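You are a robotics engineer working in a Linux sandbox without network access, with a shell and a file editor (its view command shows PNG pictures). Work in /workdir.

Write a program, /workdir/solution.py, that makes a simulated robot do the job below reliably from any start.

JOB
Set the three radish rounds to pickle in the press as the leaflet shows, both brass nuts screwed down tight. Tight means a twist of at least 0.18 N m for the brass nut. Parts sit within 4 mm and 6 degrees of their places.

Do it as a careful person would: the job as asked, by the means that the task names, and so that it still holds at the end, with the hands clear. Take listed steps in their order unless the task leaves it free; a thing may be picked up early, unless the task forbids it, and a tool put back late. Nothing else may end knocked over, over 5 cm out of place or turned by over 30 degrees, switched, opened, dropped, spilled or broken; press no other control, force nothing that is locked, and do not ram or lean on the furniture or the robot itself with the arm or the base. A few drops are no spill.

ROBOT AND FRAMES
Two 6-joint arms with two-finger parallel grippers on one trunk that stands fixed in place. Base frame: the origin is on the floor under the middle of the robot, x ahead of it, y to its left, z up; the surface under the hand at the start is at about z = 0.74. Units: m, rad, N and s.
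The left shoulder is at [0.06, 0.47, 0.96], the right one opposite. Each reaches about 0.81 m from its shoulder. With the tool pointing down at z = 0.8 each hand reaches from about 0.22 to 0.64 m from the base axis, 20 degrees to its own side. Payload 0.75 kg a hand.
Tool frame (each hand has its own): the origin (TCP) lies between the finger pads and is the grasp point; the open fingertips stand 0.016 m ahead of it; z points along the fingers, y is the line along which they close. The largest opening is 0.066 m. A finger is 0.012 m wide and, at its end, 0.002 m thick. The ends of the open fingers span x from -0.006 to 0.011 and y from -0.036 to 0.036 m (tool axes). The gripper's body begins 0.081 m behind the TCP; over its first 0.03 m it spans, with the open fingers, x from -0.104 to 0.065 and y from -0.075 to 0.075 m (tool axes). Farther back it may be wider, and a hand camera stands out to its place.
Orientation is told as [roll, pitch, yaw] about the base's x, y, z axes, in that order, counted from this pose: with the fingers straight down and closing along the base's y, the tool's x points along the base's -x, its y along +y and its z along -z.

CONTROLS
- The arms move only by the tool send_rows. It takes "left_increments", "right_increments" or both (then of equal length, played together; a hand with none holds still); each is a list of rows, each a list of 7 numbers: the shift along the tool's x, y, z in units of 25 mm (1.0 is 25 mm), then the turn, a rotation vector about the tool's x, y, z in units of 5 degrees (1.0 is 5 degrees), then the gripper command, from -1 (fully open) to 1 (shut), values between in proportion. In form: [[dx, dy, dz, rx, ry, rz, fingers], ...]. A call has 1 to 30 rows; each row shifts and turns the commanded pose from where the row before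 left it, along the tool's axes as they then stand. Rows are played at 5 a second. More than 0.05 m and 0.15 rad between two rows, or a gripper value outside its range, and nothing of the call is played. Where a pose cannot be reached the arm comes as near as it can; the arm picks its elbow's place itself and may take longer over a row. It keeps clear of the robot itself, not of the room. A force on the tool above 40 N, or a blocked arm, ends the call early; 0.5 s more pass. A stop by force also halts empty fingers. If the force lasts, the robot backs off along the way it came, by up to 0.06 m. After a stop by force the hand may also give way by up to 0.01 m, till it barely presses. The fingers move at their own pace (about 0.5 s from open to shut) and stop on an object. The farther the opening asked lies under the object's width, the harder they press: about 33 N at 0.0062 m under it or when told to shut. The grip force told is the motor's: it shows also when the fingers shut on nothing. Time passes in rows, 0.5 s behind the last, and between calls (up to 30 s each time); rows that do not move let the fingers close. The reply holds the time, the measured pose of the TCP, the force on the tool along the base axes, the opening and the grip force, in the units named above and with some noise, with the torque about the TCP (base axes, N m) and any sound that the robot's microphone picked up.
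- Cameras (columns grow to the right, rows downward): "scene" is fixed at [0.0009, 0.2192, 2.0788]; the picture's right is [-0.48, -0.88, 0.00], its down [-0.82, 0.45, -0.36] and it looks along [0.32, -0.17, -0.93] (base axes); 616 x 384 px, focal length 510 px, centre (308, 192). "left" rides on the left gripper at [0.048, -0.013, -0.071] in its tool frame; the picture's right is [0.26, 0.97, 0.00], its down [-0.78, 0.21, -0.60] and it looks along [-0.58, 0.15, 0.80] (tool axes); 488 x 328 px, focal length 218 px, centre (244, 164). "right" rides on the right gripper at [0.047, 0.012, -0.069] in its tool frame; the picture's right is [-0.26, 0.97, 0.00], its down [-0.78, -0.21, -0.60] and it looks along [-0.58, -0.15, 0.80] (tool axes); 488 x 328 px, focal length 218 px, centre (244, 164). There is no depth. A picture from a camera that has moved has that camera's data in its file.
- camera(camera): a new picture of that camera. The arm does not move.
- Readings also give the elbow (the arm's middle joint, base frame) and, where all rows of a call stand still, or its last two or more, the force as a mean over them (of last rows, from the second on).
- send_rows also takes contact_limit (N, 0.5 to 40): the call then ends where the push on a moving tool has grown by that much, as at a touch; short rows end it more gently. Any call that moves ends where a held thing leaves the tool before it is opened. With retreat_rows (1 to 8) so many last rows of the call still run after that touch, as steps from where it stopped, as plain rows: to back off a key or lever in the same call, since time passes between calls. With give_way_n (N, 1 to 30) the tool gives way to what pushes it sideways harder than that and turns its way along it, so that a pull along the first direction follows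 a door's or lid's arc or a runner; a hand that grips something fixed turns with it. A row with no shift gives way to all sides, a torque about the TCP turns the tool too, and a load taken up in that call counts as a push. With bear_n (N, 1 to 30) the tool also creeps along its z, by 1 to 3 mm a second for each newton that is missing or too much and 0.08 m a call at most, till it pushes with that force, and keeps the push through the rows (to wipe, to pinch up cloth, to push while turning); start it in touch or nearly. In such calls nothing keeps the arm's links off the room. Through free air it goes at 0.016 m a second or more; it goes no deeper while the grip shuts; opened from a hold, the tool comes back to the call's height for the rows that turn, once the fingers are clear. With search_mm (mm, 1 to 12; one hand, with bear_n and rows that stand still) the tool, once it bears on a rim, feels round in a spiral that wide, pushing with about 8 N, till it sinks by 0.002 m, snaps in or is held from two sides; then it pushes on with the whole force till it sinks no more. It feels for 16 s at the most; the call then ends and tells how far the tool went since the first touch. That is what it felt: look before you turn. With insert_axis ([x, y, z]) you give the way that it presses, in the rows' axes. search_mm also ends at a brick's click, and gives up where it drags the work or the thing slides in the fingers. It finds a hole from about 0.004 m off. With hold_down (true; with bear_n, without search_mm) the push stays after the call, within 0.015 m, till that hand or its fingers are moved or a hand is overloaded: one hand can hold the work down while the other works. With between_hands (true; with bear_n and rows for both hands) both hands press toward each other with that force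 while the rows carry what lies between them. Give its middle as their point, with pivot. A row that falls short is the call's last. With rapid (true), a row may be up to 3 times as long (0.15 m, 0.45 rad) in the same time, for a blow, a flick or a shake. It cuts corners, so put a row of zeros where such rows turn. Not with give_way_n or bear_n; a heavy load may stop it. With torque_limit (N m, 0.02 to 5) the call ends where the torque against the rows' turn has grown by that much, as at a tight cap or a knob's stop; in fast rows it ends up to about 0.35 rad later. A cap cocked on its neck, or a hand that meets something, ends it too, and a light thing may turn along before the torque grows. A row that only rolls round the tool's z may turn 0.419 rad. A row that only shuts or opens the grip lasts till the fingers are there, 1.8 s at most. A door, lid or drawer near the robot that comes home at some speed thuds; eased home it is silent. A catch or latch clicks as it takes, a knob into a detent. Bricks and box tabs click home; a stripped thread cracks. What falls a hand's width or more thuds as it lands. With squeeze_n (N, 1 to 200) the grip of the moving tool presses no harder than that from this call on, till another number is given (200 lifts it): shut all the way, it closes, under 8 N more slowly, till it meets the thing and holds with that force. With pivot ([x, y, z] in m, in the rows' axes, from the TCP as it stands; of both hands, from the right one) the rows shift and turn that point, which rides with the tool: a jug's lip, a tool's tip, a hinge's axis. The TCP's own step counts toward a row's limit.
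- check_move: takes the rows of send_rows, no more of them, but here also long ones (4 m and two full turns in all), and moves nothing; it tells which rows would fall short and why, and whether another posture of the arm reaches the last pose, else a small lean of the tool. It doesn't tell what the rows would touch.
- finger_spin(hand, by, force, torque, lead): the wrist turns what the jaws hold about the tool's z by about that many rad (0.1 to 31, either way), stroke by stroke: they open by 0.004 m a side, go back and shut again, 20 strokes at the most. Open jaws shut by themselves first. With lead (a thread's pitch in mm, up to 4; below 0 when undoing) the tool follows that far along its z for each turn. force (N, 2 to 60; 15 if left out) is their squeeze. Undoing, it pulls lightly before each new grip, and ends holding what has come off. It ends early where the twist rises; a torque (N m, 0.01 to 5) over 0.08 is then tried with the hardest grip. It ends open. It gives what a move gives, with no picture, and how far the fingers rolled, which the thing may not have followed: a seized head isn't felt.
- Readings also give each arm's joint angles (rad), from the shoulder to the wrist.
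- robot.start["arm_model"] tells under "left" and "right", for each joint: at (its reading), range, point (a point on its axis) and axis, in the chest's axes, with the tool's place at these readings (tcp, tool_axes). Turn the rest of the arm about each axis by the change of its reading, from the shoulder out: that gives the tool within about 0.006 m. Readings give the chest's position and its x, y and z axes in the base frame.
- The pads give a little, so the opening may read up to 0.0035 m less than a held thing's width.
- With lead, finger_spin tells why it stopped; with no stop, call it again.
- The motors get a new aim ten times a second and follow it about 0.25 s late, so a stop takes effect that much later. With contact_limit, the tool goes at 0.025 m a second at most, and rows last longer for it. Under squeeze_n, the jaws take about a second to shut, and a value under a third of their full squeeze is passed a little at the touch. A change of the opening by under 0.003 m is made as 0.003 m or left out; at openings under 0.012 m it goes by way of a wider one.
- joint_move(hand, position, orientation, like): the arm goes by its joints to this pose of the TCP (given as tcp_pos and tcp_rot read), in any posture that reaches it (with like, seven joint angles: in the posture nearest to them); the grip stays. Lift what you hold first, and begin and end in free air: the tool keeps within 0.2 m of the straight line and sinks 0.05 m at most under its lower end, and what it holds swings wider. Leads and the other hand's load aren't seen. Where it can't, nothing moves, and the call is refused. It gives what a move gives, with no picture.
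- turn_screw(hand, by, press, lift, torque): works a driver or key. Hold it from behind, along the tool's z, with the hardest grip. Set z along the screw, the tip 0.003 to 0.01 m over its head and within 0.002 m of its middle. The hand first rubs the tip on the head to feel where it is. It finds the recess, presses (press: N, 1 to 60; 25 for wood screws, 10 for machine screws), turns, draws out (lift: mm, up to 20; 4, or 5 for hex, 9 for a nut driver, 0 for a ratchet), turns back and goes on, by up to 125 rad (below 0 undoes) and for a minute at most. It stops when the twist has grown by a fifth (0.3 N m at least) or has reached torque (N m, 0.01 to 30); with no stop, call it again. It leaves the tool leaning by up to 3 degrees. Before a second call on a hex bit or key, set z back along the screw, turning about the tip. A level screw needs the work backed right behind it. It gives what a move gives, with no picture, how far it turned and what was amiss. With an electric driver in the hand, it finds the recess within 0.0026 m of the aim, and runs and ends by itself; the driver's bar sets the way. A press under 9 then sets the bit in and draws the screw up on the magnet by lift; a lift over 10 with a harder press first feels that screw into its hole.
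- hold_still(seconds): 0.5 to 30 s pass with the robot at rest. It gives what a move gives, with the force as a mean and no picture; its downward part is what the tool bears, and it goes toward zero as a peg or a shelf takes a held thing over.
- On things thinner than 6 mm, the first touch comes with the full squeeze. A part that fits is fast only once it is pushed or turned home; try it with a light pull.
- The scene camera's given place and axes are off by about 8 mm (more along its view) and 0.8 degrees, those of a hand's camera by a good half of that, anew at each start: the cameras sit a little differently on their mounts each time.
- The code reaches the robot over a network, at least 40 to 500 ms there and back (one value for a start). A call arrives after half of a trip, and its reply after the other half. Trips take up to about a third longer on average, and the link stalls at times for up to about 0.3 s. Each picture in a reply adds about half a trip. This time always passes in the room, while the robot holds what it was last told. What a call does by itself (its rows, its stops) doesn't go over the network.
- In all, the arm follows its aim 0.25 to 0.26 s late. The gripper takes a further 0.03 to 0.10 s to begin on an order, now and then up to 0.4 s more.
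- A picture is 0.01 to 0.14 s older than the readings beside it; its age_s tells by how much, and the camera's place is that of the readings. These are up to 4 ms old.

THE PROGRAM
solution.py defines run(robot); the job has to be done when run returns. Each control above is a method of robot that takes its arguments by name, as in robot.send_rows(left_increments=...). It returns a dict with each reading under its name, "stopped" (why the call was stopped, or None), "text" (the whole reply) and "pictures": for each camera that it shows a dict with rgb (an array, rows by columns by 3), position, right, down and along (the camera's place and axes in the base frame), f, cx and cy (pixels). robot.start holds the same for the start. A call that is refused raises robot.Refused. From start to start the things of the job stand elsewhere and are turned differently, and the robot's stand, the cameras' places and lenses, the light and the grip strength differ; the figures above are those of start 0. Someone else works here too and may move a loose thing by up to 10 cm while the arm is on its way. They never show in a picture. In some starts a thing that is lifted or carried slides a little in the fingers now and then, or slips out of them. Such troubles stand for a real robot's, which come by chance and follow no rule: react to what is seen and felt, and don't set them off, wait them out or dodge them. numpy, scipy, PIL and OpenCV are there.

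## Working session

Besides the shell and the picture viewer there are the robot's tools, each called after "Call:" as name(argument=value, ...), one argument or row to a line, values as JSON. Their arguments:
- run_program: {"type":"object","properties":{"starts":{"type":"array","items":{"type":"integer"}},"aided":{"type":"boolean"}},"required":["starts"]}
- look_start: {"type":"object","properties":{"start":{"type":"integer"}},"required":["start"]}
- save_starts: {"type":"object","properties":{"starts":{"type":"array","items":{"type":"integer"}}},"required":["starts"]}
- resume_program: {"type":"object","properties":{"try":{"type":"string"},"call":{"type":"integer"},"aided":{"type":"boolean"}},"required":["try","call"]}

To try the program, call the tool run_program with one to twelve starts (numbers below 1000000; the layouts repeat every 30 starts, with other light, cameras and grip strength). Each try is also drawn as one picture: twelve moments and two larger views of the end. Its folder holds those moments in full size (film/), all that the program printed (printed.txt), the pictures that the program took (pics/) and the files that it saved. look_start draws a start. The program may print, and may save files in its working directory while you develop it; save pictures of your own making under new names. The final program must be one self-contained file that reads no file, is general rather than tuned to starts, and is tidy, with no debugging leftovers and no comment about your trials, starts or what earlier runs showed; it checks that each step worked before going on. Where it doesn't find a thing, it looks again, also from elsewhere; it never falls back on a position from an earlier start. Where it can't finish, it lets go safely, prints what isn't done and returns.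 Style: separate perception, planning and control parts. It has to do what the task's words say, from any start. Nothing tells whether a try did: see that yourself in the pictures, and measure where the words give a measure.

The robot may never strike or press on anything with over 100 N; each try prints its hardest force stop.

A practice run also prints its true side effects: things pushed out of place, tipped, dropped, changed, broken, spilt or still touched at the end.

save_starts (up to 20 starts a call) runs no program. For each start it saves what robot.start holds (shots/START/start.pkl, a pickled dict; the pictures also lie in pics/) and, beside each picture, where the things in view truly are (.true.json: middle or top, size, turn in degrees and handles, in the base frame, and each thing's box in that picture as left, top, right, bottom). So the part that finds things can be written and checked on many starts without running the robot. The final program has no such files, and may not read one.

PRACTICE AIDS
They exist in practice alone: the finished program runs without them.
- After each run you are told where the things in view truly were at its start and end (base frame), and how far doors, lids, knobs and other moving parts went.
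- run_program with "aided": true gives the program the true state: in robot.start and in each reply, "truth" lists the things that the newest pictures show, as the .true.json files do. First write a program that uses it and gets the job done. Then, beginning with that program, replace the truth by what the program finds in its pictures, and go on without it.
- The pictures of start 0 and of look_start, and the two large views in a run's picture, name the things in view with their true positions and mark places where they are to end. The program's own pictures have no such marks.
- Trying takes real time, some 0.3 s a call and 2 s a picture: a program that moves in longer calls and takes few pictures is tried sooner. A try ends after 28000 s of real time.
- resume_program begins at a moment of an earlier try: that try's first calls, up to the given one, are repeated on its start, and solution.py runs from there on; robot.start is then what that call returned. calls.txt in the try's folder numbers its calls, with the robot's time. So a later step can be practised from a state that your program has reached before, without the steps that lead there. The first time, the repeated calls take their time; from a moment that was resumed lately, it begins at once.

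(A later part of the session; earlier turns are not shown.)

```bash
cd /workdir; cat src/31_calibration* src/32_survey*
```

```text
# ======================================================================================
# Perception: where the hands and their cameras truly are
# ======================================================================================

Shot = namedtuple("Shot", "hand rgb lens joints opening")


def told_lens(record):
    return np.array([record["f"], record["cx"] - 0.5, record["cy"] - 0.5])


def told_place(record):
    u, _, v = np.linalg.svd(np.c_[record["right"], record["down"], record["along"]])
    return pose(record["position"], u @ v)


class ArmModel:
    """One arm's errors: six joint offsets, six of the camera's mount, three of its lens."""

    DOUBT = np.r_[[0.05] * 6, [0.004] * 3, [0.008] * 3, 0.012, 1.0, 1.0]
    WOBBLE = spread(0.7, 0.25)  # what the model leaves unexplained, at the camera

    def __init__(self, hand):
        self.hand, self.errors = hand, np.zeros(15)

    @property
    def offsets(self):
        return self.errors[:6]

    @property
    def mount(self):
        return nudged(CAMERA_MOUNT[self.hand], self.errors[6:12])

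    def tool(self, joints):
        return forward(self.hand, joints + self.offsets)

    def lens(self, shot):
        return shot.lens * [1 + self.errors[12], 1, 1] + np.r_[0, self.errors[13:]]

    def picture(self, shot):
        tool = self.tool(shot.joints)
        picture = Picture(shot.rgb, tool @ self.mount, self.lens(shot))
        hulls = [(hull + [0, shot.opening / 2, 0]) * [1, side, 1]
                 for hull in FINGER_HULLS for side in (-1, 1)]
        picture.block(tool, hulls, 4)
        return picture


def carried(covariance, origin, target):
    """A pose covariance along the axes of origin, as it shows at target."""
    T = inverse(target) @ origin
    R = T[:3, :3]
    adjoint = np.block([[R, np.cross(T[:3, 3], R.T).T], [np.zeros((3, 3)), R]])
    return adjoint @ covariance @ adjoint.T


class Calibration:
    """Finds both arms' errors and the tub's place from pictures of the tub and the fingers."""

    TUB_DOUBT = np.array([0.02, 0.02, 0.0007, 0.001, 0.001, 0.05])

    def __init__(self, models, tub):
        self.models, self.first_guess = models, flat_pose(*tub[:2, 3], yaw_of(tub))
        self.views = []
        self.state = np.zeros(36)
        self.doubt = np.r_[ArmModel.DOUBT, ArmModel.DOUBT, self.TUB_DOUBT]
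        self.covariance = np.diag(self.doubt ** 2)

    def _adopt(self, state):
        self.models["left"].errors, self.models["right"].errors = state[:15], state[15:30]
        self.tub = nudged(self.first_guess, state[30:])

    def _seen_from(self, shot, shape):
        """Pose of the tub or the fingers along the camera's axes."""
        model = self.models[shot.hand]
        if shape is not TUB:
            return inverse(model.mount)
        return inverse(model.tool(shot.joints) @ model.mount) @ self.tub

    def _slope(self, function):
        self._adopt(self.state)
        value, columns = function(), []
        for step in np.eye(len(self.state)) * 1e-6:
            self._adopt(self.state + step)
            columns.append((function() - value) / 1e-6)
        self._adopt(self.state)
        return value, np.array(columns).T

    def add_fingers(self, shots):
        """In the mean of several views the fingers stand dark against an even background."""
        mean = np.mean([shot.rgb for shot in shots], axis=0)
        flattened = np.maximum(mean, 0.5 * np.median(mean[:len(mean) // 4]))
        return self.add(shots[0]._replace(rgb=flattened), finger_shape(shots[0].opening), 0.85)

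    def add(self, shot, shape, support):
        """Use a picture of the tub or of the fingers; tells whether it showed them."""
        self._adopt(self.state)
        model, expected = self.models[shot.hand], self._seen_from(shot, shape)
        _, J = self._slope(lambda: difference(expected, self._seen_from(shot, shape)))
        doubt = J @ self.covariance @ J.T + carried(4 * ArmModel.WOBBLE, np.eye(4), expected)
        picture = model.picture(shot) if shape is TUB else Picture(shot.rgb, None, model.lens(shot))
        picture.place = np.eye(4)
        sighting = fit(picture, shape, expected, doubt, tries=8)
        if sighting.support < support or sighting.count < 55:
            return False
        self.views.append((shot, shape, picture, sighting.matches))
        self._solve()
        return True

    def _misfit(self, shot, shape, picture, matches):
        picture.lens = self.models[shot.hand].lens(shot)
        return misfit(picture, shape, self._seen_from(shot, shape), matches)

    def _solve(self):
        for _ in range(4):
            normal, pull = np.diag(self.doubt ** -2), self.state / self.doubt ** 2
            for view in self.views:
                shot, shape, picture, matches = view
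                gaps, J = self._slope(lambda view=view: self._misfit(*view))
                T = self._seen_from(shot, shape)
                K = edge_jacobian(picture, T, shape.point[matches.index], matches.normal)
                wobble = carried(ArmModel.WOBBLE, np.eye(4), T) if shape is TUB else spread(0.6, 0.3)
                rest = gaps - K @ np.linalg.solve(K.T @ K + 0.1 * np.linalg.inv(wobble), K.T @ gaps)
                noise = np.diag(0.3 + 3 * rest ** 2) + K @ wobble @ K.T
                weighted = np.linalg.solve(noise, J)
                normal, pull = normal + J.T @ weighted, pull + weighted.T @ gaps
            self.covariance = np.linalg.inv(normal)
            self.state = self.state - self.covariance @ pull
        self._adopt(self.state)


# ======================================================================================
# Perception: finding things on the table
# ======================================================================================

BACK = 0.715  # the work area ends this far ahead


class Raster:
    """Square cells over the work area; rows run along x and columns along y."""

    ORIGIN, EXTENT = np.array([0.12, -0.66]), np.array([0.72, 1.32])

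    def __init__(self, cell):
        self.cell = cell
        self.shape = tuple(np.round(self.EXTENT / cell).astype(int))

    def points(self, z):
        cells = np.dstack(np.indices(self.shape))
        return np.dstack([self.ORIGIN + (cells + 0.5) * self.cell, np.full(self.shape, z)])

    def cells(self, points):
        cells = ((points[..., :2] - self.ORIGIN) / self.cell).astype(np.int32)
        return cells[..., 0].clip(0, self.shape[0] - 1), cells[..., 1].clip(0, self.shape[1] - 1)

    def hull(self, points):
        cells = (points[:, :2] - self.ORIGIN) / self.cell - 0.5
        return cv2.convexHull(np.round(cells[:, ::-1]).astype(np.int32))

    def resampled(self, image):
        return cv2.resize(image.astype(np.float32), self.shape[::-1], interpolation=cv2.INTER_NEAREST)

    def disc(self, radius):
        return cv2.getStructuringElement(cv2.MORPH_ELLIPSE, (2 * round(radius / self.cell) + 1,) * 2)


def ramp(values, low, high):
    return np.clip((values - low) / (high - low), 0, 1).astype(np.float32)


class TopView:
    """A picture laid flat on the table, with its colours told relative to the table's."""

    RASTER, LEVEL = Raster(0.003), TABLE_Z + 0.014

    def __init__(self, picture):
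        self.picture = picture
        self.points = self.RASTER.points(self.LEVEL)
        pixels = picture.project(np.eye(4), self.points)
        self.seen = sample(picture.blocked, pixels) == 0
        logs = np.log(sample(cv2.GaussianBlur(picture.rgb, (0, 0), 0.7), pixels) + 8)
        colours = np.dstack([logs[..., 0] - logs[..., 1], logs[..., 2] - logs[..., 1], logs[..., 1]])
        middle = (np.abs(self.points[..., :2] - [0.49, 0]) < [0.2, 0.33]).all(2) & self.seen
        pale = colours[middle & (colours[..., 2] > 4.5) & (colours[..., 0] < 0.04)]
        table = np.median(pale, axis=0) if len(pale) else np.zeros(3)
        red, blue, light = np.moveaxis(colours - table, 2, 0)
        self.whiteness = (blue + light).astype(np.float32)
        self.classes = {
            "brown": ramp(red, 0.14, 0.26) * ramp(-light, 0.1, 0.22),
            "green": ramp(-red, 0.2, 0.35) * ramp(-blue, 0.15, 0.3),
            "tan": ramp(red - blue, 0.1, 0.25) * ramp(light, -0.45, -0.3) * ramp(red, -0.06, 0),
            "gold": ramp(-blue, 0.33, 0.5) * ramp(red, -0.2, -0.05) * ramp(light, -0.8, -0.55),
            "blue": ramp(blue - red, 0.18, 0.3) * ramp(blue, 0.02, 0.12),
        }
        painted = (np.abs(red) < 0.085) & (np.abs(blue) < 0.11) & (np.abs(light + 0.15) < 0.5)
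        wooden = (np.abs(red - 0.1) < 0.1) & (np.abs(blue + 0.2) < 0.2) & (np.abs(light) < 0.35)
        smooth = np.hypot(*np.gradient(self.whiteness)) < 0.035
        self.table = (painted | wooden & (self.points[..., 1] < 0)) & smooth & self.seen
        self.top = self._table_top(painted & self.seen)
        reach = np.min([np.linalg.norm(self.points[..., :2] - s[:2], axis=2)
                        for s in SHOULDER.values()], axis=0)
        self.area = (self.top > 0) & self.seen & (reach < 0.80) & (self.points[..., 0] < 0.76)

    def _table_top(self, painted):
        """The hull of the broad patches that have the table's colour."""
        painted = cv2.morphologyEx(painted.astype(np.uint8), cv2.MORPH_OPEN, self.RASTER.disc(0.012))
        _, labels, stats, _ = cv2.connectedComponentsWithStats(painted)
        broad = self.points[(painted > 0) & (stats[labels, cv2.CC_STAT_AREA] > 600)]
        top = np.zeros_like(painted)
        return cv2.fillConvexPoly(top, self.RASTER.hull(broad), 1) if len(broad) else top

    def _mean(self, image, stencil):
        stencil = stencil.astype(np.float32) / stencil.sum()
        seen = self.seen.astype(np.float32)
        return cv2.filter2D(image * seen, -1, stencil) / np.maximum(cv2.filter2D(seen, -1, stencil), 0.6)

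    def _scores(self, shape, yaw):
        """How well the shape, so turned, matches at each cell."""
        half = math.ceil((shape.size[0] / 2 + 0.03) / self.RASTER.cell)
        offsets = (np.dstack(np.indices((2 * half + 1,) * 2)) - half) * self.RASTER.cell
        local = offsets @ rot_z(yaw)[:2, :2]
        outside = ((np.abs(local) - shape.size[:2] / 2).max(2) if shape.symmetry
                   else np.linalg.norm(local, axis=2) - shape.size[0] / 2)
        inside, ring = outside < -0.002, (outside > 0.003) & (outside < 0.012)
        if shape is RADISH:
            sector = np.arctan2(local[..., 1], local[..., 0]) // (math.pi / 3)
            around = np.sort([self._mean(self.whiteness, ring & (sector == k)) for k in range(-3, 3)], 0)
            contrast = self._mean(self.whiteness, inside) - (around[-1] + around[-2]) / 2
            return 4 * np.minimum(contrast, self._mean(self.whiteness, inside) + 0.2)
        if shape is TUB:
            inside &= (np.abs(local) > [0.09, 0.046]).any(2)
        image = self.classes[CUE_NAMES[shape.cue[0]]]
        return self._mean(image, inside) - self._mean(image, ring)

    def candidates(self, shape, count):
        """Where the shape may lie, the most likely first, as points at LEVEL and turns."""
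        yaws = np.arange(0, shape.symmetry or 0.01, math.pi / 24)
        scores = np.array([self._scores(shape, yaw) for yaw in yaws])
        best, found = scores.max(0) * self.area, []
        while len(found) < count and best.max() > 0.22:
            cell = np.unravel_index(best.argmax(), best.shape)
            found.append((self.points[cell], yaws[scores[:, cell[0], cell[1]].argmax()]))
            best[np.linalg.norm(self.points - self.points[cell], axis=2) < 0.7 * shape.size[1]] = 0
        return found


class Thing:
    """A part on the table; seat is its pose along the tub's axes once it is in place."""

    def __init__(self, shape, T=None):
        self.shape, self.pose, self.seat = shape, T, None

    @property
    def position(self):
        return self.pose[:3, 3]


def resting_doubt(shape, shift_mm, turn_deg):
    """Covariance of a thing that lies flat; a round one may lean on the board's edge."""
    height, tilt = (1.5, 0.6) if shape.symmetry else (3.0, 5.0)
    return spread(np.array([shift_mm, shift_mm, height]), np.array([tilt, tilt, turn_deg]))


# How a thing may sit in the fingers, along the tool's axes.
HOLD_DOUBT = spread(np.array([2.5, 1.0, 3.0]), np.array([1.5, 3.0, 1.5]))


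class World:
    """Where the parts are, where the table is bare, and where other things stand."""

    def __init__(self):
        self.tub, self.grid, self.plate = Thing(TUB), Thing(GRID), Thing(PLATE)
        self.bar, self.board = Thing(BAR), Thing(BOARD)
        self.radishes, self.nuts = [Thing(RADISH) for _ in range(3)], [Thing(NUT) for _ in range(2)]
        self.things = [self.tub, self.board, self.grid, self.plate, self.bar, *self.radishes, *self.nuts]
        self.bare = self.clutter = None

    def others(self, *excluded):
        return [(t.shape, t.pose) for t in self.things if t.pose is not None and t not in excluded]

    def missing(self):
        return [t for t in self.things if t.pose is None and t is not self.board]

    def loose_within(self, points, *excluded):
        """The parts, not yet in place, that reach into the hull of these points; nearest first."""
        def outline(corners):
            return cv2.convexHull(np.float32(corners[:, :2] / MM))

        loose = [t for t in self.things[2:] if t.seat is None and t not in excluded and
                 cv2.intersectConvexConvex(outline(points), outline(apply(t.pose, t.shape.corners)))[0]]
        return sorted(loose, key=lambda t: np.linalg.norm(t.position - points.mean(0)))

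    def place(self, thing, T):
        """Set the pose of a thing; the tub takes its contents along."""
        thing.pose = T
        for seated in self.things:
            if thing is self.tub and seated.seat is not None:
                seated.pose = T @ seated.seat

    def level_under(self, point, *excluded):
        """Height of whatever a thing with its middle over this point would rest on."""
        tops = [(T[2, 3], shape.top_at(apply(inverse(T), point)))
                for shape, T in self.others(*excluded) if shape.symmetry]
        return max((base + top for base, top in tops if top), default=TABLE_Z)

    def lay_flat(self, thing):
        """Forget the tilt and the height that another viewpoint has made out."""
        level = TABLE_Z if thing.shape in (TUB, BOARD) else self.level_under(thing.position, thing)
        self.place(thing, flat_pose(*thing.position[:2], yaw_of(thing.pose), level))

    def _confirm(self, view, thing, point, yaw):
        """Fit the thing at a candidate place; None if the picture does not bear it out."""
        eye, shape = view.picture.place[:3, 3], thing.shape
        level = TABLE_Z if shape in (TUB, BOARD) else self.level_under(point, thing)
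        top = level + shape.centres[0, 2] + shape.slabs[0, 2]
        x, y, _ = eye + (point - eye) * (eye[2] - top) / (eye[2] - point[2])
        sighting = fit(view.picture, shape, flat_pose(x, y, yaw, level),
                       resting_doubt(shape, 6, 4), self.others(thing), tries=2)
        return sighting if sighting.support > 0.45 and sighting.count >= 12 else None

    def search(self, picture, wanted):
        """Find those of the wanted things that have no pose."""
        view = TopView(picture)
        for shape in dict.fromkeys(t.shape for t in wanted if t.pose is None):
            kin = [t for t in self.things if t.shape is shape]
            for point, yaw in view.candidates(shape, len(kin) + 2):
                thing = next((t for t in kin if t.pose is None and t in wanted), None)
                sighting = thing and self._confirm(view, thing, point, yaw)
                if sighting and all(np.linalg.norm((t.pose - sighting.pose)[:2, 3]) > 0.7 * shape.size[0]
                                    for t in kin if t.pose is not None):
                    thing.pose = sighting.pose

    def renew(self, picture):
        """Drop the poses that the picture does not bear out, and search for those things."""
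        for thing in self.things:
            if thing.pose is not None and thing.seat is None:
                sighting = fit(picture, thing.shape, thing.pose, resting_doubt(thing.shape, 5, 3),
                               self.others(thing), tries=1)
                if sighting.support < 0.45 or sighting.count < 12:
                    thing.pose = None
                elif np.abs(apply(sighting.pose - thing.pose, thing.shape.corners)).max() > 0.006:
                    thing.pose = sighting.pose
        self.search(picture, self.things)
        if self.tub.pose is not None:
            self.place(self.tub, self.tub.pose)

    def chart(self, picture):
        """Take what is neither table nor one of the parts for clutter to be kept clear of."""
        view = TopView(picture)
        parts, eye = np.zeros_like(view.top), picture.place[:3, 3]
        for shape, T in self.others():
            corners = apply(T, shape.corners)
            thrown = eye + (corners - eye) * (eye[2] - view.LEVEL) / (eye[2] - corners[:, 2:])
            cv2.fillConvexPoly(parts, view.RASTER.hull(np.vstack([corners, thrown])), 1)
        ahead = view.points[..., 0]
        clutter = ~view.table & ((view.top > 0) | (ahead > 0.36))
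        clutter = cv2.morphologyEx(clutter.astype(np.uint8), cv2.MORPH_CLOSE, view.RASTER.disc(0.006))
        clutter[cv2.dilate(parts, view.RASTER.disc(0.012)) > 0] = 0
        clutter = cv2.morphologyEx(clutter, cv2.MORPH_OPEN, view.RASTER.disc(0.015))
        depth = cv2.distanceTransform(clutter, cv2.DIST_L2, 3) * view.RASTER.cell
        # One picture gives no heights: broad things count as taller, and the back as a wall.
        self.clutter = np.maximum(clutter * (TABLE_Z + 0.055 + 0.3 * depth), TABLE_Z + 1.5 * (ahead - BACK))
        self.bare = (view.top > 0) & (self.clutter <= TABLE_Z)


def scene_picture(record, correction=np.eye(4)):
    return Picture(record["rgb"], correction @ told_place(record), told_lens(record))


def scene_correction(record, rough_tub, tub):
    """The motion of the scene camera that makes it agree with the hands about the tub."""
    picture = scene_picture(record)
    doubt = carried(spread(np.array([8, 8, 20]), 0.8), picture.place, rough_tub)
    seen = fit(picture, TUB, rough_tub, doubt / 4 + resting_doubt(TUB, 3, 1)).pose
    level = flat_pose(*seen[:2, 3], yaw_of(seen), seen[2, 3])
    return flat_pose(*tub[:2, 3], yaw_of(tub)) @ inverse(level)
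```

```bash
cd /workdir; cat src/40_poses* src/41_room* src/42_grips* src/43_planner*
```

```text
# ======================================================================================
# Planning: poses that a hand can reach
# ======================================================================================

def bearing(hand, point):
    """Direction of a point as seen from the shoulder."""
    return math.atan2(*(point[:2] - SHOULDER[hand][:2])[::-1])


def tool_turn(facing, lean=0.0, toward=None):
    """The camera looks along facing; the fingers lean from the vertical toward a direction."""
    toward = facing if toward is None else toward
    return rot_exp(lean * heading(toward - math.pi / 2)) @ rot_z(facing) @ POINTING_DOWN


def reach_slack(model, T):
    """How far the arm is from its limits at one pose or a stack of poses (rad)."""
    q1, q2, q3, q4, q5, q6 = np.moveaxis(joints_for(model.hand, T) - model.offsets, -1, 0)
    return np.min([1.16 - q2, (q3 - 0.56) / 2, 2.6 - q3, 2.0 - np.abs(q1), 1.9 - np.abs(q4),
                   (q5 - 0.15) / 2, 2.12 - q5, 2.85 - np.abs(q6)], axis=0)


def within_reach(model, T):
    """T, drawn back toward the shoulder as far as the elbow needs."""
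    while (joints_for(model.hand, T) - model.offsets)[2] < 0.62:
        T = shifted(T, -0.003 * heading(bearing(model.hand, wrist_of(T))))
    return T


def park_pose(hand):
    position = np.array([0.27, -0.60 * SIDE[hand], 1.05])
    return pose(position, tool_turn(0.0))


def view_pose(hand, point, swing, lean, distance):
    """A tool pose whose camera sees the point beside the fingertips."""
    outward = bearing(hand, point)
    R = tool_turn(outward + SIDE[hand] * swing, lean, outward)
    sight = unit([-0.3, -0.1 * SIDE[hand], 1.0])
    return pose(point - R @ (CAMERA_MOUNT[hand][:3, 3] + distance * sight), R)


def easing(length):
    """Shares of a way that is so many rows long, with the last rows slowing down."""
    left = np.r_[np.arange(math.ceil(length - 0.6) - 1, -1, -1) + 0.6, 0.15]
    return np.r_[1 - left[left < length] / max(length, 1e-6), 1.0]


def straight_path(hand, start, goal, pace):
    step = difference(start, goal)
    length = max(np.linalg.norm(step[:3]) / pace, np.linalg.norm(step[3:]) / (4 * pace))
    return [joints_for(hand, blend(start, goal, share)) for share in easing(length)]


def joint_path(start, goal, pace):
    length = max(np.linalg.norm((goal - start)[:3]) * 0.5 / pace,
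                 np.linalg.norm((goal - start)[3:]) / (3.5 * pace))
    return [start + share * (goal - start) for share in easing(length)]


# ======================================================================================
# Planning: the room that a hand needs
# ======================================================================================

def box_points(low, high, spacing):
    """Points on the faces of a box."""
    axes = [np.linspace(a, b, 2 + int((b - a) / spacing)) for a, b in zip(low, high)]
    points = np.array(list(itertools.product(*axes)))
    return points[((points == low) | (points == high)).any(1)]


@functools.lru_cache(maxsize=None)
def hand_points(hand, opening):
    """Points on a hand, in its tool frame; all but the fingers are taken a little too large."""
    points = []
    for behind_tip in (0, 5, 10, 16, 22, 29, 36, 44, 53, 62, 72):
        flare = max(behind_tip - 44, 0) * 0.4
        for x in np.linspace(-4 - 0.172 * behind_tip - flare, 9 + 0.243 * behind_tip + flare / 4, 4):
            for y in opening / MM / 2 + np.array([0, 2.2 + 0.3 * behind_tip]):
                points += [(x, y, 16 - behind_tip), (x, -y, 16 - behind_tip)]
    camera_y = CAMERA_MOUNT[hand][1, 3] / MM
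    rail = box_points((-32, -79, -100), (32, 79, -66), 13)
    camera = box_points((34, camera_y - 16, -100), (66, camera_y + 16, -54), 13)
    housing = box_points((-119, -29, -139), (-32, 29, -80), 15)
    wrist = [circle(84, 14)[0] - depth * UP for depth in range(115, 220, 20)]
    return np.vstack([points, rail, camera, housing, *wrist]) * MM


def underside_points(shape):
    half = shape.size / 2
    if not shape.symmetry:
        return np.vstack([circle(shape.size[0], 16)[0], circle(half[0], 6)[0]])
    return box_points((-half[0], -half[1], 0), (half[0], half[1], 0), 0.009)


def moving_points(arm):
    """Points on the open hand and under what it holds."""
    points = hand_points(arm.hand, FULL_OPENING)
    return np.vstack([points, apply(arm.hold, underside_points(arm.load.shape))]) if arm.load else points


class Terrain:
    """The heights of all that stands on the table, but for some excluded things."""

    RASTER = Raster(0.001)
    MARGINS = (0.0, 0.002, 0.004, 0.007, 0.012)

    def __init__(self, world, *excluded):
        solids = [apply(T, corners) for shape, T in world.others(*excluded)
                  for corners in shape.footprints]
        heights = np.full(self.RASTER.shape, TABLE_Z, np.float32)
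        for corners in sorted(solids, key=lambda corners: corners[:, 2].max()):
            cv2.fillConvexPoly(heights, self.RASTER.hull(corners), corners[:, 2].max())
        self.heights = np.maximum(heights, self.RASTER.resampled(world.clutter))
        self.bare = self.RASTER.resampled(world.bare) > 0
        self.layers = [cv2.dilate(self.heights, self.RASTER.disc(m)) for m in self.MARGINS]

    def reserve(self, points):
        """Nothing is to be put down within the hull of these points."""
        self.bare = cv2.fillConvexPoly(self.bare.astype(np.uint8), self.RASTER.hull(points), 0) > 0

    def room(self, tools, points):
        """For each tool pose, the widest margin that its points keep; below 0 if they collide."""
        placed = apply_all(tools, points)
        cells = self.RASTER.cells(placed)
        cleared = sum((placed[..., 2] > layer[cells]).all(1) for layer in self.layers)
        return np.r_[-1.0, self.MARGINS][cleared]

    def crowding(self, shape, poses, margin):
        """For each pose of a thing, how much of it lacks this margin of free, level ground."""
        free = (self.bare & (np.abs(self.heights - poses[0, 2, 3]) < 0.003)).astype(np.uint8)
        gaps = cv2.distanceTransform(free, cv2.DIST_L2, 3) * self.RASTER.cell
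        cells = self.RASTER.cells(apply_all(poses, underside_points(shape)))
        return np.maximum(1 - gaps[cells] / margin, 0).sum(1)


def route(model, terrain, points, start, goal, pace):
    """Joint angles that lead from start to goal, up and over whatever lies between."""
    for level in np.arange(min(start[2, 3], goal[2, 3]), 1.1, 0.015):
        ends = [T if T[2, 3] >= level else within_reach(model, raised(T, level - T[2, 3]))
                for T in (start, goal)]
        first, last = joints_for(model.hand, np.array(ends))
        tools = np.array([forward(model.hand, q) for q in np.linspace(first, last, 40)])
        if terrain.room(raised(tools, -0.018), points).min() >= Terrain.MARGINS[-1]:
            break
    path = joint_path(first, last, pace)
    if ends[0] is not start:
        path = straight_path(model.hand, start, ends[0], 0.6 * pace) + path
    if ends[1] is not goal:
        path += straight_path(model.hand, ends[1], goal, 0.6 * pace)
    return path


def vantage(world, arm, thing, near):
    """The tool pose, turned like near and not far from it, that tells best where the thing is."""
    offsets = np.array(list(itertools.product(*[np.arange(-0.12, 0.13, 0.03)] * 2, (0.02, 0.045, 0.08))))
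    tools = shifted(near, offsets)
    room = Terrain(world, arm.load).room(raised(tools, -0.015), moving_points(arm))
    usable = (reach_slack(arm.model, tools) > 0.01) & (room >= Terrain.MARGINS[-1])
    picture, shape = arm.blank_picture(), thing.shape
    stiffness = np.linalg.inv(resting_doubt(shape, 6, 4))

    def cost(k):
        picture.place = tools[k] @ arm.model.mount
        others = world.others(thing, arm.load) + ([(arm.load.shape, tools[k] @ arm.hold)] if arm.load else [])
        index = telling_edges(picture, shape, thing.pose, others)
        if len(index) < 20:
            return np.inf
        J = edge_jacobian(picture, thing.pose, shape.point[index],
                          edge_frames(picture, shape, thing.pose, index)[1])
        variance = np.diag(np.linalg.inv(J.T @ J / 9 + stiffness))
        doubt = math.sqrt(variance[:2].sum() + bool(shape.symmetry) * variance[5] * 0.1 ** 2)
        return doubt + 0.012 * np.linalg.norm(offsets[k] - 0.035 * UP)

    return tools[min(np.flatnonzero(usable), key=cost)] if usable.any() else raised(near, 0.045)


# ======================================================================================
# Planning: how each part can be held, and where it belongs
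# ======================================================================================

PINCH = np.array([2.5, 0.0, 8.0]) * MM  # the point of the tool that is put on a grip's spot
# Shut fingers that slide a thing: how far they lean, and how far the hand is swung (degrees).
PRESS_STYLES = [(0, 0), (20, 0), (33, 0), (40, 0), (47, 0),
                *((lean, side * swing) for lean, swing in ((34, 90), (40, 90), (40, 30), (47, 60))
                  for side in (-1, 1))]
LEANS = (-30, -25, -20, -15, -8, 0, 8, 15, 20, 25, 30, 35, 40, 45)


class Grips:
    """Tool poses along a thing's own axes. The fingers always close level."""

    def __init__(self, shape, spots, facings, width, squeeze):
        styles = list(itertools.product(spots, np.radians(facings), np.radians(LEANS)))
        turns = [tool_turn(facing, lean) for _, facing, lean in styles]
        self.poses = np.array([pose(np.array(spot) * MM - R @ PINCH, R)
                               for (spot, _, _), R in zip(styles, turns)])
        self.spots = np.array([spot for spot, _, _ in styles]) * MM
        self.leans = np.array([lean for _, _, lean in styles])
        self.costs = 0.6 * self.leans ** 2 + 8 * np.linalg.norm(self.spots[:, :2], axis=1)
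        self.turns = np.array([turn_pose(yaw) for yaw in
                               np.arange(0, 6.28, shape.symmetry or math.pi / 12)])
        self.width, self.squeeze = width * MM, squeeze


GRIPS = {
    GRID: Grips(GRID, [(28, y, 18) for y in (-20, -10, 0, 10, 20)], (-90, 90), 4, 30),
    RADISH: Grips(RADISH, [(0, 0, 15)], (0,), 46, 12),
    PLATE: Grips(PLATE, [(x, 0, 25) for x in (-22, -11, 0, 11, 22)], (0,), 22, 30),
    BAR: Grips(BAR, [(x, 0, 11) for x in (-72, -35, 0, 35, 72)], (0,), 32, 40),
    NUT: Grips(NUT, [(-2.5, 0, 14)], (0,), 28, 20),
    POST: Grips(POST, [(0, 0, 50), (0, 0, 77)], (0,), 18, 40),
}

# A seat lies along the tub's axes; a part enters it from so high, and styles tells which grips do.
Seat = namedtuple("Seat", "name shape pose entry styles")


def seat(name, shape, x, z, entry, styles=True):
    return Seat(name, shape, pose(np.array([x, 0, z]) * MM), (entry - z) * MM, styles)


GRID_SEAT = seat("the grid in the tub", GRID, 0, 22, 66)
RADISH_SEATS = [seat(f"a radish round in bay {k + 2}", RADISH, 56 * k, 27, 66) for k in (0, -1, 1)]
PLATE_SEAT = seat("the plate on the rounds", PLATE, 0, 49, 66)
BAR_SEAT = seat("the bar on the posts", BAR, 0, 89, 117,
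                (GRIPS[BAR].leans >= 0) & (GRIPS[BAR].spots[:, 0] < -0.05))
NUT_SEATS = [seat(f"nut {k + 1} screwed tight", NUT, 107 * side, 105, 117, GRIPS[NUT].leans == 0)
             for k, side in enumerate((-1, 1))]


# ======================================================================================
# Planning: the next move that brings a part nearer to its seat
# ======================================================================================

# The hand takes the thing at thing.pose @ turn @ grip and lets it go at target @ grip.
Carry = namedtuple("Carry", "merit thing hand grip turn opening target seat")
Option = namedtuple("Option", "merit turn")
Slide = namedtuple("Slide", "thing hand press shift")
Drag = namedtuple("Drag", "hand post grip shift")

TUB_REACH = (0.475, 0.008)  # no farther ahead and aside, each hand gets straight over its post
BOARD_LEEWAY = 0.028


def flood(regions, source):
    """Steps from the source cell to each cell, where each step keeps within one of the regions."""
    steps = np.full(regions[0].shape, np.inf)
    steps[source] = 0
    for count in range(1, sum(steps.shape)):
        kernel = cv2.getStructuringElement(cv2.MORPH_CROSS if count % 2 else cv2.MORPH_RECT, (3, 3))
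        for region in regions:
            front = cv2.dilate((region & (steps < count)).astype(np.uint8), kernel) > 0
            steps[front & region & np.isinf(steps)] = count
    return steps


def upright(T):
    return flat_pose(*T[:2, 3], yaw_of(T), T[2, 3])


def widened(points, margin):
    return np.vstack([points + offset for offset in circle(2 * margin, 8)[0]])


class Planner:
    """Chooses hands, grips and stopovers by the reach and the room that they leave."""

    def __init__(self, world, models):
        self.world, self.models = world, models
        self.random = np.random.default_rng(0)
        self.board_moved = False  # it is eased aside once at the most

    def _merits(self, hand, terrain, shape, T, opening, rise=0.05):
        """Merit of each grip (rows) at each turn that leaves the thing the same (columns)."""
        grips, model = GRIPS[shape], self.models[hand]
        tools = (T @ grips.turns)[None] @ grips.poses[:, None]
        slack = np.minimum(reach_slack(model, tools), reach_slack(model, raised(tools, rise)))
        room = np.full(slack.shape, -1.0)
        room[slack > 0] = terrain.room(tools[slack > 0], hand_points(hand, opening))
        merits = np.minimum(slack / 0.08, 1) + 0.1 * slack + 14 * np.sqrt(np.abs(room))
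        return np.where(room < 0, -np.inf, merits - grips.costs[:, None] / 2)

    def _options(self, terrain, shape, T, opening, rise=0.05, styles=True):
        """For each hand and grip: its merit at the best of those turns, and that turn."""
        merits = np.array([self._merits(hand, terrain, shape, T, opening, rise) for hand in SIDE])
        return Option(np.where(styles, merits.max(2), -np.inf), merits.argmax(2))

    def _seat_options(self, terrain, seat):
        return self._options(terrain, seat.shape, self.world.tub.pose @ seat.pose,
                             GRIPS[seat.shape].width, seat.entry + 0.005, seat.styles)

    def _pick_options(self, terrain, thing):
        """Open wide where there is room, else narrowly."""
        found = []
        for gap, cost in ((0.016, 0.0), (0.007, 0.6)):
            opening = GRIPS[thing.shape].width + gap
            option = self._options(terrain, thing.shape, upright(thing.pose), opening)
            found.append((Option(option.merit - cost, option.turn), opening))
        return found

    @staticmethod
    def _pairing(first, second):
        """Merits of holding on from one pose to the other; the worse end counts the more."""
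        return np.minimum(first.merit, second.merit) + (first.merit + second.merit) / 2

    def _carry(self, thing, picks, place, target, seat=None):
        grips, carries = GRIPS[thing.shape], []
        for pick, opening in picks:
            merits = self._pairing(pick, place)
            best = np.unravel_index(merits.argmax(), merits.shape)
            carries.append(Carry(merits[best], thing, list(SIDE)[best[0]], grips.poses[best[1]],
                                 grips.turns[pick.turn[best]], opening,
                                 target @ grips.turns[place.turn[best]], seat))
        return self._best(carries)

    @staticmethod
    def _best(carries):
        return max((c for c in carries if c and c.merit > -np.inf), key=lambda c: c.merit, default=None)

    def direct(self, thing, seat):
        terrain = Terrain(self.world, thing)
        return self._carry(thing, self._pick_options(terrain, thing), self._seat_options(terrain, seat),
                           self.world.tub.pose @ seat.pose, seat)

    def _free_spots(self, terrain, thing):
        """Poses on the table or the board at which the thing would lie well clear of all else."""
        places = list(itertools.product(np.arange(0.24, 0.64, 0.015), np.arange(-0.4, 0.41, 0.015)))
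        yaws = np.arange(0, thing.shape.symmetry or 0.1, math.pi / 8)
        spots = []
        for level, margin in ((TABLE_Z, 0.016), (TABLE_Z + BOARD.size[2], 0.008)):
            poses = np.array([flat_pose(x, y, yaw, level) for x, y in places for yaw in yaws])
            spots += list(poses[terrain.crowding(thing.shape, poses, margin) == 0])
        return [spots[k] for k in self.random.permutation(len(spots))[:300]]

    def stopover(self, thing, seat=None, keep_off=None):
        """A carry to a free spot: one from which the seat is reached, or one off the given points."""
        terrain, shape = Terrain(self.world, thing), thing.shape
        if keep_off is not None:
            terrain.reserve(keep_off)
        picks = self._pick_options(terrain, thing)
        if not any(np.isfinite(pick.merit).any() for pick, _ in picks):
            return None
        onward, carries = seat and self._seat_options(terrain, seat), []
        for spot in self._free_spots(terrain, thing):
            place = self._options(terrain, shape, spot, picks[0][1])
            carry = self._carry(thing, picks, place, spot)
            if carry:
                legs = sorted((carry.merit, self._pairing(place, onward if seat else place).max()))
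                way = np.linalg.norm(spot[:3, 3] - thing.position)
                carries.append(carry._replace(merit=0.8 * legs[0] + 0.2 * legs[1] - way - 0.8))
        return self._best(carries)

    def _presses(self, thing, shifts, passable):
        """Ways to put shut fingertips on top of the thing, and at which shifts each is feasible."""
        shape, presses, feasible = thing.shape, [], []
        around = Terrain(self.world, thing)
        itself = Terrain(self.world, *(t for t in self.world.things if t is not thing))
        spots = np.array(list(itertools.product((0, -1, 1), (0, -1, 1), (0,))), float)
        spots = (spots if shape.symmetry else unit(spots)) * (shape.size / 2 - 0.011)
        for spot, (lean, swing), hand in itertools.product(spots, np.radians(PRESS_STYLES), SIDE):
            point = apply(thing.pose, spot + shape.top_at(spot) * UP)
            R = tool_turn(bearing(hand, point) + swing, lean, bearing(hand, point))
            press = pose(point - R @ [PINCH[0], 0, FINGERTIP], R)
            press = raised(press, np.abs(R[2, :2]) @ [0.0065, 0.0022])
            if itself.room(raised(press, 0.003)[None], hand_points(hand, 0.0)) > 0:
                tools, model = shifted(press, shifts), self.models[hand]
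                fine = passable & (reach_slack(model, raised(tools, -0.012)) > 0.005)
                fine &= reach_slack(model, raised(tools, 0.03)) > 0
                fine[fine] = around.room(raised(tools[fine], 0.003), hand_points(hand, 0.0)) >= 0.004
                presses.append((hand, press))
                feasible.append(fine)
        return presses, np.array(feasible)

    def slide(self, thing, seat):
        """A straight slide toward the nearest place from which the thing can be carried home."""
        terrain, shape, half = Terrain(self.world, thing), thing.shape, 26
        here, cells = (half, half), np.dstack(np.indices((2 * half + 1,) * 2))
        shifts = (cells - here) @ np.eye(2, 3) * 0.01
        poses = shifted(flat_pose(*thing.position[:2], yaw_of(thing.pose)), shifts)
        crowding = terrain.crowding(shape, poses.reshape(-1, 4, 4), 0.008).reshape(poses.shape[:2])
        presses, feasible = self._presses(thing, shifts, crowding <= crowding[here] + 0.5)
        regions = [feasible[[hand == other for other, _ in presses]].any(0) for hand in SIDE]
        way, onward = flood(regions, here), self._seat_options(terrain, seat)
        merits = np.full(way.shape, -np.inf)
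        for cell in map(tuple, cells[np.isfinite(way) & (crowding == 0) & (cells.sum(2) % 2 == 0)]):
            pick = self._options(terrain, shape, poses[cell], GRIPS[shape].width + 0.016)
            merits[cell] = self._pairing(pick, onward).max() - 0.04 * way[cell]
        if np.isinf(merits.max()):
            return None
        rest = flood(regions, np.unravel_index(merits.argmax(), merits.shape))
        for cell in sorted(map(tuple, cells[rest < rest[here] - 1]), key=lambda c: rest[c] + 0.3 * way[c]):
            rows, columns = np.round(np.linspace(here, cell, 2 * half)).astype(int).T
            for k in np.flatnonzero(feasible[:, rows, columns].all(1)):
                return Slide(thing, *presses[k], shifts[cell])
        return None

    def unblock(self, thing):
        """A carry that takes a loose neighbour away from the thing."""
        around = widened(apply(thing.pose, thing.shape.corners), 0.09)
        for other in self.world.loose_within(around, thing):
            carry = self.stopover(other, keep_off=around)
            if carry:
                return carry
        return None

    def next_move(self, things, seat):
        """The best move toward putting one of these alike things on the seat."""
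        direct = self._best(self.direct(thing, seat) for thing in things)
        if direct and direct.merit > 2.8:
            return direct
        if np.isinf(self._seat_options(Terrain(self.world), seat).merit.max()):
            return None
        return (self._best([direct, *(self.stopover(thing, seat) for thing in things)])
                or next(filter(None, (self.slide(thing, seat) for thing in things)), None)
                or self.unblock(things[0]))

    def _tub_place(self, tub):
        """The place for the tub between the arms, and how far the board keeps it from there."""
        posts = np.array([(tub @ post)[:2, 3] for post in POST_PLACES])
        posts[:, 0] = np.minimum(posts[:, 0], TUB_REACH[0])
        place = flat_pose(posts[:, 0].mean(), np.clip(tub[1, 3], -TUB_REACH[1], TUB_REACH[1]),
                          math.atan2(*(posts[1] - posts[0])[::-1]), tub[2, 3])
        terrain = Terrain(self.world, *(t for t in self.world.things if t is not self.world.board))
        allowed = terrain.crowding(TUB, tub[None], 0.006)[0] + 0.5
        for short in np.arange(0, 0.08, 0.004):
            lane = np.array([blend(tub, shifted(place, [short, 0, 0]), k / 5) for k in range(1, 6)])
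            if terrain.crowding(TUB, lane, 0.006).max() <= allowed:
                return lane[-1], short
        return place, 0.0

    def _board_slide(self, distance):
        shifts = np.linspace(0, [-min(distance, BOARD_LEEWAY), 0, 0], 4)
        presses, feasible = self._presses(self.world.board, shifts, np.ones(4, bool))
        usable = np.flatnonzero(feasible.all(1))
        return Slide(self.world.board, *presses[usable[0]], shifts[-1]) if len(usable) else None

    def tub_move(self):
        """The next move that brings the tub within easy reach of both arms; None once it is."""
        tub = self.world.tub
        place, short = self._tub_place(upright(tub.pose))
        if short > 0.01 and not self.board_moved:
            self.board_moved = True
            return self._board_slide(short + 0.004) or self.tub_move()
        if max(np.linalg.norm(((place - tub.pose) @ post)[:2, 3]) for post in POST_PLACES) < 0.009:
            return None
        lane = np.vstack([apply(T, TUB.footprints[0]) for T in (tub.pose, place)])
        for thing in self.world.loose_within(lane, tub):
            carry = self.stopover(thing, keep_off=widened(lane, 0.02))
            if carry:
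                return carry
        with_tub, without = Terrain(self.world), Terrain(self.world, tub)
        grips, drags = GRIPS[POST], []
        for post, hand in itertools.product(POST_PLACES, SIDE):
            start = upright(tub.pose) @ post
            shift = (place @ post - start)[:3, 3]
            merits = np.minimum(self._merits(hand, with_tub, POST, start, grips.width + 0.016),
                                self._merits(hand, without, POST, shifted(start, shift), grips.width))
            style, turn = np.unravel_index(merits.argmax(), merits.shape)
            pulling = shift @ unit(start[:3, 3] - tub.position)
            if merits.max() > -np.inf and np.linalg.norm(shift) > 0.005:
                drags.append((pulling + np.linalg.norm(shift) + 0.001 * merits.max(),
                              Drag(hand, post, grips.turns[turn] @ grips.poses[style], shift)))
        return max(drags, key=lambda drag: drag[0])[1] if drags else None
```

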